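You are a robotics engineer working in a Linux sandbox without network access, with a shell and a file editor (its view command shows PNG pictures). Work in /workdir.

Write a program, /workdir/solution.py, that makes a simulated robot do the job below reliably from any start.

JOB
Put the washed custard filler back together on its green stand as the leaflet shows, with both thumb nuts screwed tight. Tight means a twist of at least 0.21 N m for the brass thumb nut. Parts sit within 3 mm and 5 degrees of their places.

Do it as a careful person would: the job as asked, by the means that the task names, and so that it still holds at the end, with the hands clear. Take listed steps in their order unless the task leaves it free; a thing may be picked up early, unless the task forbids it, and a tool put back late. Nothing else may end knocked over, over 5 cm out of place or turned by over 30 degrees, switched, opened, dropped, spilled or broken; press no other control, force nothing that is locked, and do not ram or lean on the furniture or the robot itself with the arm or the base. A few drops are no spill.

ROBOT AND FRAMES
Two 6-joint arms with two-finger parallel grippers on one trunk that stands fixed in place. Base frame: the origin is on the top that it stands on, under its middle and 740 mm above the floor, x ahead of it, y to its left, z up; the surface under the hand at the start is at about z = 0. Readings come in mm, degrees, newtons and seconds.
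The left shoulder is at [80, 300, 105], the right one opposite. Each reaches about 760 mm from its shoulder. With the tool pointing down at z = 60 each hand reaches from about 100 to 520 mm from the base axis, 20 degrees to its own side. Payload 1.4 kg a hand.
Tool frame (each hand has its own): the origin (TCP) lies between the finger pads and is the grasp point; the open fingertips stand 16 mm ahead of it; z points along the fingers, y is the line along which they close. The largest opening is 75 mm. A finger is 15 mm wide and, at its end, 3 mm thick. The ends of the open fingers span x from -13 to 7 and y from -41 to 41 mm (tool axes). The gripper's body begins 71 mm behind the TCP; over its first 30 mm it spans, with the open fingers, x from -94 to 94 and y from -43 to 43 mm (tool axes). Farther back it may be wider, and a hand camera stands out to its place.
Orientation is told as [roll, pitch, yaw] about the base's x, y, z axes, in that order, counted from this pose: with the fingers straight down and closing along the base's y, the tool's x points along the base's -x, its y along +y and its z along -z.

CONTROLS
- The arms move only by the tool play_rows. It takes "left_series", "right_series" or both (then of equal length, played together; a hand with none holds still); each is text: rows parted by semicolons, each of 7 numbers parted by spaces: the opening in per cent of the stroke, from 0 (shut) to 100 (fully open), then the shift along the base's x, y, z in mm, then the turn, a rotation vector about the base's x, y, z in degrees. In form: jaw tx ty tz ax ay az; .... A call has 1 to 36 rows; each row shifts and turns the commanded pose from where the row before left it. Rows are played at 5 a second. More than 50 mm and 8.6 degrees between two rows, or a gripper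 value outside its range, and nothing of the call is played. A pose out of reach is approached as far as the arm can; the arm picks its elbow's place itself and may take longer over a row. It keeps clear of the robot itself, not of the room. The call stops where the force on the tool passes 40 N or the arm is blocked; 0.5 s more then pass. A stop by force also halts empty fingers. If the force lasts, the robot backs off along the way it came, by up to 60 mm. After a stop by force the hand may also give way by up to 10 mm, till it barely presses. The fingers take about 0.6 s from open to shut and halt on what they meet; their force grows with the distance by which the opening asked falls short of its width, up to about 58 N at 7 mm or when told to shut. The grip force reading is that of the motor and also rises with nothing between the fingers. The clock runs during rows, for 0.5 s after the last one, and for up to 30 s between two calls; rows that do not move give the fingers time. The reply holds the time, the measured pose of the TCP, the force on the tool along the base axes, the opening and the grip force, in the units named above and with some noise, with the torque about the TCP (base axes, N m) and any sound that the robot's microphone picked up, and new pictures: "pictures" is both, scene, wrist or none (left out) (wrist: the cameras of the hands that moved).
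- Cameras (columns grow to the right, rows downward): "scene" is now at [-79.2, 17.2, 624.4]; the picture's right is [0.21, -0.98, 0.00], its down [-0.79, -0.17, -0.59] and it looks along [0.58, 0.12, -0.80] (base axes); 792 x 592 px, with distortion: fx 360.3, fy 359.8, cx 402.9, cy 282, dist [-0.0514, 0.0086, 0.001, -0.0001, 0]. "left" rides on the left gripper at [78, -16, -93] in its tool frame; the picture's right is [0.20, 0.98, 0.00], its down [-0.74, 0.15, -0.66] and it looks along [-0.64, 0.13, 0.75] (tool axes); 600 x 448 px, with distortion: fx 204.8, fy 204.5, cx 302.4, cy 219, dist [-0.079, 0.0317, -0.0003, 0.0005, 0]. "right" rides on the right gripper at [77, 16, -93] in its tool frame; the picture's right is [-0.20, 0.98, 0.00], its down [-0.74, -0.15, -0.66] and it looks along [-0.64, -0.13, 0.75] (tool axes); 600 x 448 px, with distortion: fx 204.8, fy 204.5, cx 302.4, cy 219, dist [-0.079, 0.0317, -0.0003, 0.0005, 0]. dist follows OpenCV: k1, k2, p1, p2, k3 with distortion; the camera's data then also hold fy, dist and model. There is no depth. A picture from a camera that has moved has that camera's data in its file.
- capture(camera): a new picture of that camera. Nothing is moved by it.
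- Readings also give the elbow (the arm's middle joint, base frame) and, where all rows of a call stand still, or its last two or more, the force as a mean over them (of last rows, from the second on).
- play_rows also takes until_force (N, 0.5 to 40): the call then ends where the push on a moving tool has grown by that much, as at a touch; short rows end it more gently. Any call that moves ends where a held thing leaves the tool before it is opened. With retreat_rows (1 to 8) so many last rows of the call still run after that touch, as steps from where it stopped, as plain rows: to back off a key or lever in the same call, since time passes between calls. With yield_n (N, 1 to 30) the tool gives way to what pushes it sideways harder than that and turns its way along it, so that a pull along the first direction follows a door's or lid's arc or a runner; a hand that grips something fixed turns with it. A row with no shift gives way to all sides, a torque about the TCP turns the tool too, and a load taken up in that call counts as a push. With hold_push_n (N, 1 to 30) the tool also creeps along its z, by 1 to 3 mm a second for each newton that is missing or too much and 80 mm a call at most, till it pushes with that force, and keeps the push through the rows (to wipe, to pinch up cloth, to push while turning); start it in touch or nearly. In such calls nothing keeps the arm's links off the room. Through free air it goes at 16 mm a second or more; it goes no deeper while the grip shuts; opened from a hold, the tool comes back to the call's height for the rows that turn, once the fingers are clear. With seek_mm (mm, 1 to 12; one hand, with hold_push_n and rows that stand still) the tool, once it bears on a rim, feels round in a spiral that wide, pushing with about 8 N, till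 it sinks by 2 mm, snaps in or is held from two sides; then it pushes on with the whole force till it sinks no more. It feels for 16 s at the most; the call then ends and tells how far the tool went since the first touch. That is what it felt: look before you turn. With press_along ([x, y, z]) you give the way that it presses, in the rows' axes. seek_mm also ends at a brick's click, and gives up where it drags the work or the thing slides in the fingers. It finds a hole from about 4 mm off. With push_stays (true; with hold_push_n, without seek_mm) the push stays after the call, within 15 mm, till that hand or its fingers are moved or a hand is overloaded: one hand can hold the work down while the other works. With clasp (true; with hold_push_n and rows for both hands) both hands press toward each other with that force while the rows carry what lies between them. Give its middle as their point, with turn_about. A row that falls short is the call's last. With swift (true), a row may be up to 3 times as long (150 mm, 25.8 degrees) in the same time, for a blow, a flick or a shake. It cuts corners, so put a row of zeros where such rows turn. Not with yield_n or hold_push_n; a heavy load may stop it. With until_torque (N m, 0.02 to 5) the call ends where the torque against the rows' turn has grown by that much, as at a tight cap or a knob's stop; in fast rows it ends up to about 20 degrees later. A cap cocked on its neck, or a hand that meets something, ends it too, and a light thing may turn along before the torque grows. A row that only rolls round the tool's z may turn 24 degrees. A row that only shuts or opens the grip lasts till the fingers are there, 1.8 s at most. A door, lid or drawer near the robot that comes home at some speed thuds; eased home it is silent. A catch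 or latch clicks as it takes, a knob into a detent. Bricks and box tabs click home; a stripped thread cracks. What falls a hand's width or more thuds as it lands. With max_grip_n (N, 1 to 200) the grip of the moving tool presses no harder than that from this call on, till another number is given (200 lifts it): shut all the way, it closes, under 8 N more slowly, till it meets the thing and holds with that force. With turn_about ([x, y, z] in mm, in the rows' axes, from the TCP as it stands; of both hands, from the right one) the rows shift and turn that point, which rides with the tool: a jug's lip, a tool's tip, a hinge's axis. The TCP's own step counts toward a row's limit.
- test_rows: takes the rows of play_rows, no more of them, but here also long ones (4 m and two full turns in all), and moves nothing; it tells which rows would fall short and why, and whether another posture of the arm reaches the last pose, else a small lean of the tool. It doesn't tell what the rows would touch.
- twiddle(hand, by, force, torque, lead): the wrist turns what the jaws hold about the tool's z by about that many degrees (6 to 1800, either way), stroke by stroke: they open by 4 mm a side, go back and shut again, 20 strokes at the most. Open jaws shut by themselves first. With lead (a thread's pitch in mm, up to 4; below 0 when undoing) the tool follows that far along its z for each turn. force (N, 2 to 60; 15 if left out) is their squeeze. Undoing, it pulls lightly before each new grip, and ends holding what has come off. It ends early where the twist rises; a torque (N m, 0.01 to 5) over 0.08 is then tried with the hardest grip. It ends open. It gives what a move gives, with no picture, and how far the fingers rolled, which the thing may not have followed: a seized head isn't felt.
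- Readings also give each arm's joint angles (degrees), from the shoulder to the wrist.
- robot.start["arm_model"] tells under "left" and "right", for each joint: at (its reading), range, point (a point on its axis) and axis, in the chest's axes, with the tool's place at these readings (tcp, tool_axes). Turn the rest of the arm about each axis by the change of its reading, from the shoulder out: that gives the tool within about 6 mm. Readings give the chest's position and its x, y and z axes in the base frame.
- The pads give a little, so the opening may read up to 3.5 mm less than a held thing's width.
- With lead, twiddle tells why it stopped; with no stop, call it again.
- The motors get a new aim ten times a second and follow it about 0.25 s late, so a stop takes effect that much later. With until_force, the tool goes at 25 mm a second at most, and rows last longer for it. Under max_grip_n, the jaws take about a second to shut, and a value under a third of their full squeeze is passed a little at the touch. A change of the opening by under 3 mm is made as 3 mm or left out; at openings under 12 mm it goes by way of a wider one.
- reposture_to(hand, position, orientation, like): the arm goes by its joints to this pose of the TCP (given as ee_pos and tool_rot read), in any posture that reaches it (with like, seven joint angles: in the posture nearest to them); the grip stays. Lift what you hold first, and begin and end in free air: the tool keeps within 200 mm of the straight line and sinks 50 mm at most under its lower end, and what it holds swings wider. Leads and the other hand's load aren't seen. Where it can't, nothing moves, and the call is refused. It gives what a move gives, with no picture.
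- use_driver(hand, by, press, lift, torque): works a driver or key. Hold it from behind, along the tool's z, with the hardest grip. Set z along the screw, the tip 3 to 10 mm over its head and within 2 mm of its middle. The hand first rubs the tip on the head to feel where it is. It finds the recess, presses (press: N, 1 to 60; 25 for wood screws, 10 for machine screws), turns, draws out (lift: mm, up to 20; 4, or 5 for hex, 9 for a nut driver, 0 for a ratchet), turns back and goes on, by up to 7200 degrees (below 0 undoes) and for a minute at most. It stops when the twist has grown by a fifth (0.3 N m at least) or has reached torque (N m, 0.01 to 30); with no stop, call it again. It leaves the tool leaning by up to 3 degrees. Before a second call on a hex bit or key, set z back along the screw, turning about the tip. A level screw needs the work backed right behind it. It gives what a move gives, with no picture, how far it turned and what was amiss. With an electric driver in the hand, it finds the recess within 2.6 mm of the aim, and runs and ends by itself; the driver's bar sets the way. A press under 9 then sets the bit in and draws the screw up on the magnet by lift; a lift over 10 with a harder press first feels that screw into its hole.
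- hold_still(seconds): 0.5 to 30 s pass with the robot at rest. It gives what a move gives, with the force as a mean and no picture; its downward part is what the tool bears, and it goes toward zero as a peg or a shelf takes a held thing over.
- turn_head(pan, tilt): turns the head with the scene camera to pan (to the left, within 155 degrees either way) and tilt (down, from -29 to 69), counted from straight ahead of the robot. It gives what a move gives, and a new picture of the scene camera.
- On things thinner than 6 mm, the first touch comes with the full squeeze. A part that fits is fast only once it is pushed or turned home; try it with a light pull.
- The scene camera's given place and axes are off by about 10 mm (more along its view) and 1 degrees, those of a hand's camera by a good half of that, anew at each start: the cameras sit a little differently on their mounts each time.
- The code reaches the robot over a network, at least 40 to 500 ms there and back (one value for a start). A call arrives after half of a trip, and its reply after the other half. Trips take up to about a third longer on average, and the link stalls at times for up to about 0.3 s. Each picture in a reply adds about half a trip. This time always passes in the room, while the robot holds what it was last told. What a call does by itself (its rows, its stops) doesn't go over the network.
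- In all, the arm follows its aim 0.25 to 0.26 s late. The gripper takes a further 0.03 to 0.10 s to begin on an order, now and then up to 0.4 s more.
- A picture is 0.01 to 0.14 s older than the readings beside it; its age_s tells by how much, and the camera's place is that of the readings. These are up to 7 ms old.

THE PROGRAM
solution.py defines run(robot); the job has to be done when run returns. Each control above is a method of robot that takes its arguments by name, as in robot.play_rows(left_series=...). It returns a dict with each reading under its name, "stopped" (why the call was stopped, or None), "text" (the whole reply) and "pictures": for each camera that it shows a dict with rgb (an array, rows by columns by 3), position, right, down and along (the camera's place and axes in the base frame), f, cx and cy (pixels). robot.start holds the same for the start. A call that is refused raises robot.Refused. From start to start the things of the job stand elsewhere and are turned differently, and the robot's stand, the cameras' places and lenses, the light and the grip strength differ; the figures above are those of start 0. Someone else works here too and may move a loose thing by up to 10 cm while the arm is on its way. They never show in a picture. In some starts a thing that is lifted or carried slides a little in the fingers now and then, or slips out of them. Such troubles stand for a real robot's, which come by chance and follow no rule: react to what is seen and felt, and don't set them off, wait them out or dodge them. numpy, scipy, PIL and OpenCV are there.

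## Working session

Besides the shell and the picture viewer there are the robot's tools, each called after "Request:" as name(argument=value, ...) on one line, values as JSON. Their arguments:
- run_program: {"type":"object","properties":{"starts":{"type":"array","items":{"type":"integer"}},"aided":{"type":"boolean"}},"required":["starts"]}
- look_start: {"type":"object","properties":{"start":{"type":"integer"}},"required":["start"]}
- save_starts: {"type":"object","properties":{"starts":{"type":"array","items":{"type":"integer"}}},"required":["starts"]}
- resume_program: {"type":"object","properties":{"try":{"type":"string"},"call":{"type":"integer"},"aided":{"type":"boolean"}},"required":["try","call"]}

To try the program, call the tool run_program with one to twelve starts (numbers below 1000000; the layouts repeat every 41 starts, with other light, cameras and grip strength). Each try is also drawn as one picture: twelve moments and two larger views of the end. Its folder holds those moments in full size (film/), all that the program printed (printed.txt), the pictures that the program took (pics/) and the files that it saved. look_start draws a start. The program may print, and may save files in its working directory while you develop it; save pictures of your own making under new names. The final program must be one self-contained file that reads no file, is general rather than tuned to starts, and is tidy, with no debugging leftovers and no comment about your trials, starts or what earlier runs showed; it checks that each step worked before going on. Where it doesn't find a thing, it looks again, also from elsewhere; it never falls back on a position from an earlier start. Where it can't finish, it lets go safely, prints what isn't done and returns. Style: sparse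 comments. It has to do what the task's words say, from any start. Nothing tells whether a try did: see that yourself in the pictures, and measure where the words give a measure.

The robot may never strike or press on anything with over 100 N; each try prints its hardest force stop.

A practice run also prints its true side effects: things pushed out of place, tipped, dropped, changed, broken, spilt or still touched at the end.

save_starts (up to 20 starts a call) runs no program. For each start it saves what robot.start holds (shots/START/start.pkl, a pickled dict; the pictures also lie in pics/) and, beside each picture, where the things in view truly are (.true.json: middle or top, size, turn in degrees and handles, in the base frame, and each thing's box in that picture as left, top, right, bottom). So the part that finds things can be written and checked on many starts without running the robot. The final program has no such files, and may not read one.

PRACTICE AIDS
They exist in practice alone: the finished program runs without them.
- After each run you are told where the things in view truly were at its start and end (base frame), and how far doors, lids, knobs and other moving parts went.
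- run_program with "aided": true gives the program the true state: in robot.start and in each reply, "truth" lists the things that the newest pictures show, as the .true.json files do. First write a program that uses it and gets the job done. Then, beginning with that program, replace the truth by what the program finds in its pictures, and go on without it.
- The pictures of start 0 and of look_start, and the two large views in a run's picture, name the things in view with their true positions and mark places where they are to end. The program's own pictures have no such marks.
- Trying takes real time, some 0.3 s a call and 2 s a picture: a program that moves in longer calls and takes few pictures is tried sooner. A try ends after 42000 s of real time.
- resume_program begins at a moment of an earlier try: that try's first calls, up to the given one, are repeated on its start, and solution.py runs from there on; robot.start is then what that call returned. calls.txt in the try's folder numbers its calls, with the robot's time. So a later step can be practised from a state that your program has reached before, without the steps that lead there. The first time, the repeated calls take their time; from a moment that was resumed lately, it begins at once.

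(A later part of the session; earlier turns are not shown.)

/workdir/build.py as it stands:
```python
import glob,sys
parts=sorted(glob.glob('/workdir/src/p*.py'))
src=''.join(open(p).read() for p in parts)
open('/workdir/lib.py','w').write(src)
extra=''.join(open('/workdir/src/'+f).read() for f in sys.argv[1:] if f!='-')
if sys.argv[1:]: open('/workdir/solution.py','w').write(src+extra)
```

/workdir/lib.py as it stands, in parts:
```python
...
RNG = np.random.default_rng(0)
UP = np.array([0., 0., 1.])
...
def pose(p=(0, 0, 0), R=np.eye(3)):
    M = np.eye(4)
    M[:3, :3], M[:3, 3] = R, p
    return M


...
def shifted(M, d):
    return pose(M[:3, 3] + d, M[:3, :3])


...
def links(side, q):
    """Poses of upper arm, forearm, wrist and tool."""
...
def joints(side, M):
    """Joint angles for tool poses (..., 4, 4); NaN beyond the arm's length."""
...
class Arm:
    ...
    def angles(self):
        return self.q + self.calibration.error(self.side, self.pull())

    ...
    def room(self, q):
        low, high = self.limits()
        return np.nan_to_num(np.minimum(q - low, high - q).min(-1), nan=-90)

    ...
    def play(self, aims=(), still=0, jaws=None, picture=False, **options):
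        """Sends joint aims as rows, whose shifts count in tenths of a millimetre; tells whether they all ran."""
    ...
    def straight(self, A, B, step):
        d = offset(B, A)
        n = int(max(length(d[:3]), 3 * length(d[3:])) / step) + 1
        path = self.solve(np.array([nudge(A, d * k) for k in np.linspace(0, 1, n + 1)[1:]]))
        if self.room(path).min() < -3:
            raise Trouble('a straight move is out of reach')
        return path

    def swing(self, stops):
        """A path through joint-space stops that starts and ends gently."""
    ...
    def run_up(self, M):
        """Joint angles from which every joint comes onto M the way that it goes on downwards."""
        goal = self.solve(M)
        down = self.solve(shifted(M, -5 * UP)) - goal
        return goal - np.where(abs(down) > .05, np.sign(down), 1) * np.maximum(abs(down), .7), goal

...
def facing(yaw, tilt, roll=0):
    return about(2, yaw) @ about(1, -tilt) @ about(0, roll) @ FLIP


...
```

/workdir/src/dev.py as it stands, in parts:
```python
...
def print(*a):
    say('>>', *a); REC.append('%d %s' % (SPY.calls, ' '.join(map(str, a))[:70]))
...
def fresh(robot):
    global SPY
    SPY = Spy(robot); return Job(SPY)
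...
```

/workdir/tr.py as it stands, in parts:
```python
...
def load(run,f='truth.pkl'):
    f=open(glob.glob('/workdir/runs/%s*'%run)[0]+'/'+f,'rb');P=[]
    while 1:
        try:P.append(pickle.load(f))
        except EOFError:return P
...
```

```bash
cd /workdir
cat > src/x1.py <<'EOF'

def run(robot):
    global VERBOSE
    VERBOSE = False; job = fresh(robot); arm = job.arms[1]; out = []
    def go(tag, path):
        aims, ways = arm.aims(path); q0 = arm.q; arm.play(aims, 1); out.append((tag, arm.aim.copy(), arm.q.copy(), ways, q0, np.array(path)))
    n = 0
    while n < 22:
        M = pose(RNG.uniform([180, -480, 110], [600, -270, 200]), facing(RNG.uniform(-70, 70), RNG.uniform(5, 40))); q = joints(-1, M)
        if not arm.room(q) > 5 or M[0, 3] > 450 and M[1, 3] > -330: continue
        n += 1
        go('travel', arm.swing([arm.angles(), arm.run_up(shifted(M, 6 * UP))[0]]))
        for k in range(2):
            start, goal = arm.run_up(M)
            back = np.linspace(arm.angles(), start, int(abs(start - arm.angles()).max() / 1.5) + 3)[1:]
            go('settle', [*back, *np.linspace(start, goal, 6)])
        go('down', arm.straight(M, shifted(M, -20 * UP), 3))
    pickle.dump(out, open('out.pkl', 'wb'))
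EOF
python build.py dev.py x1.py && python -c "import solution" && echo ok
```

```text
ok
```

Request:
run_program(starts=[0,41,82], aided=true)

```text
start 0: the program ran to its end; ended at 262 s after 88 calls; force stops 0; side effects: none; picture: runs/049_start0/film.png
truly, at the start (base frame, mm): custard filler stand middle [315.0, 50.0, 84.0], turned -90.0 degrees; white nozzle middle [408.0, 368.0, 26.0], turned 17.0 degrees; white nozzle middle [209.0, 99.0, 26.0], turned -172.0 degrees; white nozzle middle [131.0, 104.0, 26.0], turned -152.0 degrees; blue gasket middle [255.0, -260.0, 18.0], turned -90.0 degrees; red valve middle [245.0, 420.0, 42.0], turned -90.0 degrees; red valve middle [245.0, 350.0, 42.0], turned -90.0 degrees; red valve middle [245.0, 280.0, 42.0], turned -90.0 degrees; amber barrel middle [355.0, 473.0, 31.0], turned 30.0 degrees; amber barrel middle [208.0, 32.0, 31.0], turned 175.0 degrees; amber barrel middle [167.0, 487.0, 31.0], turned -76.0 degrees; clamp plate middle [345.0, -260.0, 19.0], turned -90.0 degrees; wooden push bar middle [460.0, -266.0, 21.0], turned 52.0 degrees; black piston middle [490.0, -60.0, 44.0], turned -4.0 degrees; black piston middle [452.0, 250.0, 44.0], turned -57.0 degrees; black piston middle [461.0, 91.0, 44.0], turned 20.0 degrees
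truly, at the end (base frame, mm): custard filler stand middle [315.0, 50.0, 84.0], turned -90.0 degrees; white nozzle middle [408.0, 368.0, 26.0], turned 17.0 degrees; white nozzle middle [209.0, 99.0, 26.0], turned -172.0 degrees; white nozzle middle [131.0, 104.0, 26.0], turned -152.0 degrees; blue gasket middle [255.0, -260.0, 18.0], turned -90.0 degrees; red valve middle [245.0, 420.0, 42.0], turned -90.0 degrees; red valve middle [245.0, 350.0, 42.0], turned -90.0 degrees; red valve middle [245.0, 280.0, 42.0], turned -90.0 degrees; amber barrel middle [355.0, 473.0, 31.0], turned 30.0 degrees; amber barrel middle [208.0, 32.0, 31.0], turned 175.0 degrees; amber barrel middle [167.0, 487.0, 31.0], turned -76.0 degrees; clamp plate middle [345.0, -260.0, 19.0], turned -90.0 degrees; wooden push bar middle [460.0, -266.0, 21.0], turned 52.0 degrees; black piston middle [490.0, -60.0, 44.0], turned -4.0 degrees; black piston middle [452.0, 250.0, 44.0], turned -57.0 degrees; black piston middle [461.0, 91.0, 44.0], turned 20.0 degrees

start 41: the program ran to its end; ended at 258 s after 88 calls; force stops 0; side effects: none; picture: runs/049_start41/film.png
truly, at the start (base frame, mm): custard filler stand middle [315.0, 50.0, 84.0], turned -90.0 degrees; white nozzle middle [408.0, 368.0, 26.0], turned 17.0 degrees; white nozzle middle [209.0, 99.0, 26.0], turned -172.0 degrees; white nozzle middle [131.0, 104.0, 26.0], turned -152.0 degrees; blue gasket middle [255.0, -260.0, 18.0], turned -90.0 degrees; red valve middle [245.0, 420.0, 42.0], turned -90.0 degrees; red valve middle [245.0, 350.0, 42.0], turned -90.0 degrees; red valve middle [245.0, 280.0, 42.0], turned -90.0 degrees; amber barrel middle [355.0, 473.0, 31.0], turned 30.0 degrees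; amber barrel middle [208.0, 32.0, 31.0], turned 175.0 degrees; amber barrel middle [167.0, 487.0, 31.0], turned -76.0 degrees; clamp plate middle [345.0, -260.0, 19.0], turned -90.0 degrees; wooden push bar middle [460.0, -266.0, 21.0], turned 52.0 degrees; black piston middle [490.0, -60.0, 44.0], turned -4.0 degrees; black piston middle [452.0, 250.0, 44.0], turned -57.0 degrees; black piston middle [461.0, 91.0, 44.0], turned 20.0 degrees
truly, at the end (base frame, mm): custard filler stand middle [315.0, 50.0, 84.0], turned -90.0 degrees; white nozzle middle [408.0, 368.0, 26.0], turned 17.0 degrees; white nozzle middle [209.0, 99.0, 26.0], turned -172.0 degrees; white nozzle middle [131.0, 104.0, 26.0], turned -152.0 degrees; blue gasket middle [255.0, -260.0, 18.0], turned -90.0 degrees; red valve middle [245.0, 420.0, 42.0], turned -90.0 degrees; red valve middle [245.0, 350.0, 42.0], turned -90.0 degrees; red valve middle [245.0, 280.0, 42.0], turned -90.0 degrees; amber barrel middle [355.0, 473.0, 31.0], turned 30.0 degrees; amber barrel middle [208.0, 32.0, 31.0], turned 175.0 degrees; amber barrel middle [167.0, 487.0, 31.0], turned -76.0 degrees; clamp plate middle [345.0, -260.0, 19.0], turned -90.0 degrees; wooden push bar middle [460.0, -266.0, 21.0], turned 52.0 degrees; black piston middle [490.0, -60.0, 44.0], turned -4.0 degrees; black piston middle [452.0, 250.0, 44.0], turned -57.0 degrees; black piston middle [461.0, 91.0, 44.0], turned 20.0 degrees

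start 82: the program ran to its end; ended at 243 s after 88 calls; force stops 0; side effects: none; picture: runs/049_start82/film.png
truly, at the start (base frame, mm): custard filler stand middle [315.0, 50.0, 84.0], turned -90.0 degrees; white nozzle middle [408.0, 368.0, 26.0], turned 17.0 degrees; white nozzle middle [209.0, 99.0, 26.0], turned -172.0 degrees; white nozzle middle [131.0, 104.0, 26.0], turned -152.0 degrees; blue gasket middle [255.0, -260.0, 18.0], turned -90.0 degrees; red valve middle [245.0, 420.0, 42.0], turned -90.0 degrees; red valve middle [245.0, 350.0, 42.0], turned -90.0 degrees; red valve middle [245.0, 280.0, 42.0], turned -90.0 degrees; amber barrel middle [355.0, 473.0, 31.0], turned 30.0 degrees; amber barrel middle [208.0, 32.0, 31.0], turned 175.0 degrees; amber barrel middle [167.0, 487.0, 31.0], turned -76.0 degrees; clamp plate middle [345.0, -260.0, 19.0], turned -90.0 degrees; wooden push bar middle [460.0, -266.0, 21.0], turned 52.0 degrees; black piston middle [490.0, -60.0, 44.0], turned -4.0 degrees; black piston middle [452.0, 250.0, 44.0], turned -57.0 degrees; black piston middle [461.0, 91.0, 44.0], turned 20.0 degrees
truly, at the end (base frame, mm): custard filler stand middle [315.0, 50.0, 84.0], turned -90.0 degrees; white nozzle middle [408.0, 368.0, 26.0], turned 17.0 degrees; white nozzle middle [209.0, 99.0, 26.0], turned -172.0 degrees; white nozzle middle [131.0, 104.0, 26.0], turned -152.0 degrees; blue gasket middle [255.0, -260.0, 18.0], turned -90.0 degrees; red valve middle [245.0, 420.0, 42.0], turned -90.0 degrees; red valve middle [245.0, 350.0, 42.0], turned -90.0 degrees; red valve middle [245.0, 280.0, 42.0], turned -90.0 degrees; amber barrel middle [355.0, 473.0, 31.0], turned 30.0 degrees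; amber barrel middle [208.0, 32.0, 31.0], turned 175.0 degrees; amber barrel middle [167.0, 487.0, 31.0], turned -76.0 degrees; clamp plate middle [345.0, -260.0, 19.0], turned -90.0 degrees; wooden push bar middle [460.0, -266.0, 21.0], turned 52.0 degrees; black piston middle [490.0, -60.0, 44.0], turned -4.0 degrees; black piston middle [452.0, 250.0, 44.0], turned -57.0 degrees; black piston middle [461.0, 91.0, 44.0], turned 20.0 degrees
```

```bash
cd /workdir; cat > /tmp/d.py <<'EOF'
from lib import *
import pickle
np.set_printoptions(precision=2,suppress=True,linewidth=200)
def lever(q):
    L=links(-1,q*[0,1,1,1,1,1]);x=[M[0,3] for M in L];h=(x[2]+x[3])/2
    return np.array([0,((x[1]+x[2]+h)/3-x[0])/300,((x[2]+h)/2-x[1])/300,(h-x[2])/100,0,0])
for s in (0,41,82):
  O=pickle.load(open('/workdir/runs/049_start%d/out.pkl'%s,'rb'))
  print('start',s)
  for tag in ('travel','settle','down'):
    R=[o for o in O if o[0]==tag];E=np.array([o[1]-o[2] for o in R]);W=np.array([o[3] for o in R]);G=np.array([lever(o[2]) for o in R])
    for sg in (1,-1): print(tag,sg,' '.join('%5.2f/%.2f(%2d)'%(E[W[:,j]==sg,j].mean(),E[W[:,j]==sg,j].std(),(W[:,j]==sg).sum()) if (W[:,j]==sg).any() else ' '*14 for j in range(6)))
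  if s==0:
    for o in O[:48]: print(o[0][:4],o[1]-o[2],o[3].astype(int),o[2].round(),lever(o[2])[1:4])
EOF
./py /tmp/d.py
```

```text
start 0
travel 1  0.32/0.18(10)  0.72/0.31(11)  0.73/0.25(10)  0.37/0.43(16)  0.82/0.14(12)  0.79/0.27(11)
travel -1 -0.26/0.17(12) -0.74/0.42(11) -0.63/0.81(12) -0.67/0.27( 6) -0.81/0.16(10) -0.72/0.17(11)
settle 1  0.41/0.14(44)  0.65/0.25(10)  0.95/0.47(44)                 0.81/0.16(44)  0.70/0.15(44)
settle -1                -1.28/0.62(34)                -0.76/0.37(44)                              
down 1  0.27/0.11(16)  0.70/0.25( 5)  0.85/0.23(22)                 0.66/0.13(15)  0.62/0.04( 3)
down -1 -0.28/0.09( 6) -1.20/0.46(17)                -0.72/0.22(22) -0.64/0.08( 6) -0.57/0.13(19)
trav [-0.48 -0.76  0.95 -0.97 -1.04 -0.88] [-1 -1  1 -1 -1 -1] [-40. -19. 118.  49.  73. -24.] [0.33 0.92 0.47]
sett [ 0.36  0.66  0.7  -0.55  0.68  0.69] [ 1  1  1 -1  1  1] [-39. -19. 121.  46.  74. -23.] [0.33 0.92 0.46]
sett [ 0.36  0.61  0.76 -0.87  0.6   0.69] [ 1  1  1 -1  1  1] [-39. -19. 121.  46.  74. -23.] [0.33 0.92 0.46]
down [ 0.26  0.85  0.74 -0.98 -0.66 -0.42] [ 1  1  1 -1 -1 -1] [-39. -19. 125.  42.  74. -24.] [0.32 0.92 0.46]
trav [ 0.28  0.67 -0.24  0.22  0.9   0.76] [ 1  1 -1  1  1  1] [-13.  25.  71.  72. 103.  45.] [0.94 0.85 0.11]
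sett [ 0.54 -1.46  0.64 -0.76  1.07  0.63] [ 1 -1  1 -1  1  1] [-13.  24.  76.  68. 103.  46.] [0.93 0.86 0.11]
sett [ 0.39 -1.45  0.45 -0.34  1.    0.73] [ 1 -1  1 -1  1  1] [-12.  24.  76.  68. 103.  46.] [0.93 0.86 0.11]
down [ 0.35 -1.32  1.26 -0.89  0.82 -0.65] [ 1 -1  1 -1  1 -1] [-12.  23.  80.  64. 104.  45.] [0.92 0.86 0.12]
trav [ 0.33 -1.24  0.81  0.32 -0.69 -0.58] [ 1 -1  1  1 -1 -1] [-11.  -1.  93.  78.  60. -68.] [0.55 0.85 0.13]
sett [ 0.4  -0.97  0.84 -0.66  0.67  0.61] [ 1 -1  1 -1  1  1] [-11.  -2.  96.  74.  61. -66.] [0.54 0.86 0.16]
sett [ 0.53 -0.94  0.69 -0.67  0.82  0.79] [ 1 -1  1 -1  1  1] [-11.  -2.  96.  74.  61. -67.] [0.54 0.86 0.16]
down [ 0.41 -1.24  1.03 -0.91  0.68 -0.52] [ 1 -1  1 -1  1 -1] [-11.  -3. 101.  70.  61. -67.] [0.54 0.86 0.15]
trav [ 0.02 -0.23  0.42  0.95  0.98  0.84] [-1 -1  1  1  1  1] [-15. -41. 119.  78.  81. -17.] [-0.03  0.81  0.3 ]
sett [ 0.75 -0.46  0.76 -0.61  1.11  0.93] [ 1 -1  1 -1  1  1] [-14. -42. 121.  75.  82. -16.] [-0.04  0.82  0.32]
sett [ 0.15 -0.42  0.73 -0.49  0.66  0.38] [ 1 -1  1 -1  1  1] [-13. -42. 121.  75.  82. -16.] [-0.04  0.82  0.32]
down [-0.08 -0.42  0.86 -0.76  0.43 -0.45] [-1 -1  1 -1  1 -1] [-14. -43. 127.  72.  83. -17.] [-0.04  0.84  0.32]
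trav [ 0.17  0.53 -1.27 -0.39  0.68  0.64] [ 1  1 -1 -1  1  1] [-10. -18. 117.  58.  88.  -3.] [0.32 0.88 0.26]
sett [ 0.17  0.77  0.63 -0.52  0.67  0.6 ] [ 1  1  1 -1  1  1] [ -9. -19. 121.  55.  89.  -2.] [0.31 0.88 0.26]
sett [ 0.51  0.59  0.82 -0.65  1.    0.93] [ 1  1  1 -1  1  1] [ -9. -18. 121.  55.  89.  -3.] [0.31 0.88 0.26]
down [ 0.23  0.48  0.76 -0.55  0.65  0.57] [ 1  1  1 -1  1  1] [ -9. -18. 125.  51.  89.  -2.] [0.31 0.88 0.25]
trav [ 0.57 -0.65 -0.76  0.31 -0.69 -0.5 ] [ 1 -1 -1  1 -1 -1] [  9. -23. 114.  77.  80. -39.] [0.22 0.83 0.06]
sett [ 0.52 -0.94  0.88 -0.67  0.65  0.95] [ 1 -1  1 -1  1  1] [  9. -23. 118.  74.  81. -38.] [0.22 0.84 0.06]
sett [ 0.48 -0.72  0.93 -0.76  0.74  0.79] [ 1 -1  1 -1  1  1] [  9. -23. 118.  74.  81. -38.] [0.21 0.84 0.07]
down [-0.03 -0.95  0.69 -0.39  0.56 -0.62] [ 1 -1  1 -1  1 -1] [ 10. -24. 123.  69.  81. -38.] [0.21 0.85 0.07]
trav [-0.07  0.95 -0.5  -0.82  0.85  0.75] [-1  1 -1 -1  1  1] [-15.  40.  51.  51.  97.  10.] [1.18 0.92 0.57]
sett [ 0.32 -2.14  1.33 -1.31  0.94  0.81] [ 1 -1  1 -1  1  1] [-13.  40.  56.  48.  98.  11.] [1.18 0.92 0.54]
sett [ 0.47 -2.15  1.51 -1.35  1.08  0.78] [ 1 -1  1 -1  1  1] [-14.  40.  56.  48.  98.  11.] [1.18 0.92 0.54]
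down [ 0.28 -1.91  0.76 -0.92  0.64 -0.8 ] [ 1 -1  1 -1  1 -1] [-13.  39.  62.  43.  98.  10.] [1.17 0.93 0.54]
trav [ 0.43 -1.08  0.51  0.5   1.02  0.75] [ 1 -1  1  1  1  1] [ -0.  17.  75.  62. 116.  41.] [0.85 0.88 0.37]
sett [ 0.47 -1.39  0.62 -0.57  1.05  0.93] [ 1 -1  1 -1  1  1] [  0.  17.  78.  58. 117.  41.] [0.85 0.89 0.39]
sett [ 0.29 -1.42  0.75 -0.6   0.98  0.82] [ 1 -1  1 -1  1  1] [  0.  17.  78.  58. 117.  41.] [0.85 0.89 0.39]
down [-0.34 -1.65  1.03 -0.83  0.78 -0.71] [-1 -1  1 -1  1 -1] [ -0.  16.  83.  54. 117.  41.] [0.85 0.9  0.39]
trav [-0.31  0.92 -0.49  0.35 -0.88 -0.67] [-1  1 -1  1 -1 -1] [-12.  32.  52.  68.  60. -44.] [1.04 0.86 0.4 ]
sett [ 0.49 -2.14  1.36 -0.99  1.06  0.63] [ 1 -1  1 -1  1  1] [-11.  32.  57.  64.  60. -43.] [1.05 0.88 0.38]
sett [ 0.42 -1.74  0.81 -0.73  0.81  0.75] [ 1 -1  1 -1  1  1] [-11.  32.  57.  64.  60. -43.] [1.04 0.88 0.39]
down [ 0.33 -2.06  1.34 -1.04  0.74 -0.48] [ 1 -1  1 -1  1 -1] [-11.  30.  64.  59.  60. -43.] [1.04 0.89 0.39]
trav [ 0.27 -1.6   0.88  0.55  0.81  0.75] [ 1 -1  1  1  1  1] [  2.  16.  85.  72.  88. -11.] [ 0.8   0.83 -0.08]
sett [ 0.44  0.97  0.79 -0.68  0.85  0.71] [ 1  1  1 -1  1  1] [  3.  17.  87.  69.  89. -10.] [ 0.81  0.83 -0.08]
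sett [ 0.24  1.19  0.64 -0.48  0.56  0.41] [ 1  1  1 -1  1  1] [  3.  17.  87.  69.  89. -10.] [ 0.8   0.83 -0.07]
down [-0.31  1.1   0.85 -0.81 -0.48 -0.75] [-1  1  1 -1 -1 -1] [  3.  17.  92.  65.  88. -11.] [ 0.8   0.83 -0.07]
trav [-0.44 -0.7   1.07  0.38 -1.03 -0.78] [-1 -1  1  1 -1 -1] [-27. -31. 114.  82.  68. -53.] [0.09 0.82 0.19]
sett [ 0.75 -0.47  0.9  -0.87  0.92  0.96] [ 1 -1  1 -1  1  1] [-26. -33. 117.  79.  68. -52.] [0.08 0.83 0.21]
sett [ 0.56 -0.57  0.89 -0.84  0.85  0.83] [ 1 -1  1 -1  1  1] [-26. -33. 117.  79.  68. -52.] [0.08 0.83 0.21]
down [ 0.34 -0.77  0.95 -0.79  0.67 -0.52] [ 1 -1  1 -1  1 -1] [-26. -34. 123.  75.  68. -53.] [0.08 0.85 0.21]
trav [ 0.19 -0.02  1.84 -0.7   0.61  0.4 ] [ 1  1 -1  1  1  1] [-6. 51. 20. 82. 86. -5.] [1.19 0.77 0.36]
sett [ 0.39 -2.94  2.97 -2.09  0.74  0.74] [ 1 -1  1 -1  1  1] [-5. 46. 29. 73. 86. -5.] [1.17 0.81 0.46]
sett [ 0.4  -2.85  2.53 -1.84  0.89  0.83] [ 1 -1  1 -1  1  1] [-5. 46. 29. 73. 86. -5.] [1.17 0.81 0.46]
down [ 0.35 -2.    1.09 -1.04  0.71 -0.45] [ 1 -1  1 -1  1 -1] [-5. 40. 44. 64. 87. -6.] [1.14 0.87 0.46]
start 41
travel 1  0.37/0.11(10)  0.87/0.24(11)  0.66/0.23(10)  0.56/0.33(16)  0.77/0.15(12)  0.81/0.13(11)
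travel -1 -0.26/0.19(12) -0.73/0.31(11) -0.97/0.37(12) -0.72/0.45( 6) -0.75/0.16(10) -0.72/0.17(11)
settle 1  0.47/0.13(44)  0.81/0.24(10)  0.80/0.22(44)                 0.83/0.18(44)  0.75/0.15(44)
settle -1                -1.24/0.46(34)                -0.72/0.24(44)                              
down 1  0.28/0.08(18)  0.69/0.16( 5)  0.72/0.18(22)                 0.64/0.16(19)  0.70/0.11( 3)
down -1 -0.26/0.04( 4) -1.11/0.44(17)                -0.68/0.16(22) -0.66/0.03( 3) -0.57/0.10(18)
start 82
travel 1  0.35/0.13(10)  0.91/0.62(11)  0.72/0.09(10)  0.49/0.33(16)  0.81/0.18(12)  0.81/0.16(11)
travel -1 -0.28/0.15(12) -0.72/0.34(11) -0.90/0.91(12) -0.82/0.35( 6) -0.86/0.16(10) -0.72/0.11(11)
settle 1  0.47/0.18(44)  0.75/0.23(10)  0.86/0.21(44)                 0.88/0.20(44)  0.75/0.21(44)
settle -1                -1.17/0.47(34)                -0.77/0.22(44)                              
down 1  0.37/0.10(18)  0.56/0.14( 5)  0.88/0.18(22)                 0.71/0.14(20)  0.78/0.10( 9)
down -1 -0.04/0.23( 4) -1.19/0.42(17)                -0.78/0.21(22) -0.74/0.06( 2) -0.44/0.28(12)
```

```bash
cd /workdir && ls && wc -l src/*
```

```text
__pycache__
acc.py
all.sh
ba.py
base.py
body.py
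build.py
cal.py
cal2.py
crop.py
crop2.py
dbg.py
det.py
drift.py
ed.py
fitkin.py
g1.py
g2.py
g3.py
g4.py
g5.py
g6.py
geo.py
grip.pkl
kin.py
last.sh
lib.py
log.sh
mont.py
off.py
pics
plays.py
prof.py
prof2.py
prof3.py
prof4.py
py
runs
sfm.py
shots
sim.py
solution.py
src
src_old43
start0
t1.py
t2.py
t3.py
t4.py
t5.py
tab.py
tr.py
views0.pkl
vis.py
   151 src/dev.py
   120 src/p1_geo.py
   192 src/p2_shapes.py
   229 src/p3_vision.py
   304 src/p4_rig.py
   264 src/p5_world.py
   260 src/p6_plan.py
   536 src/p7_job.py
     5 src/x0.py
    18 src/x1.py
    45 src/x2.py
  2124 total
```

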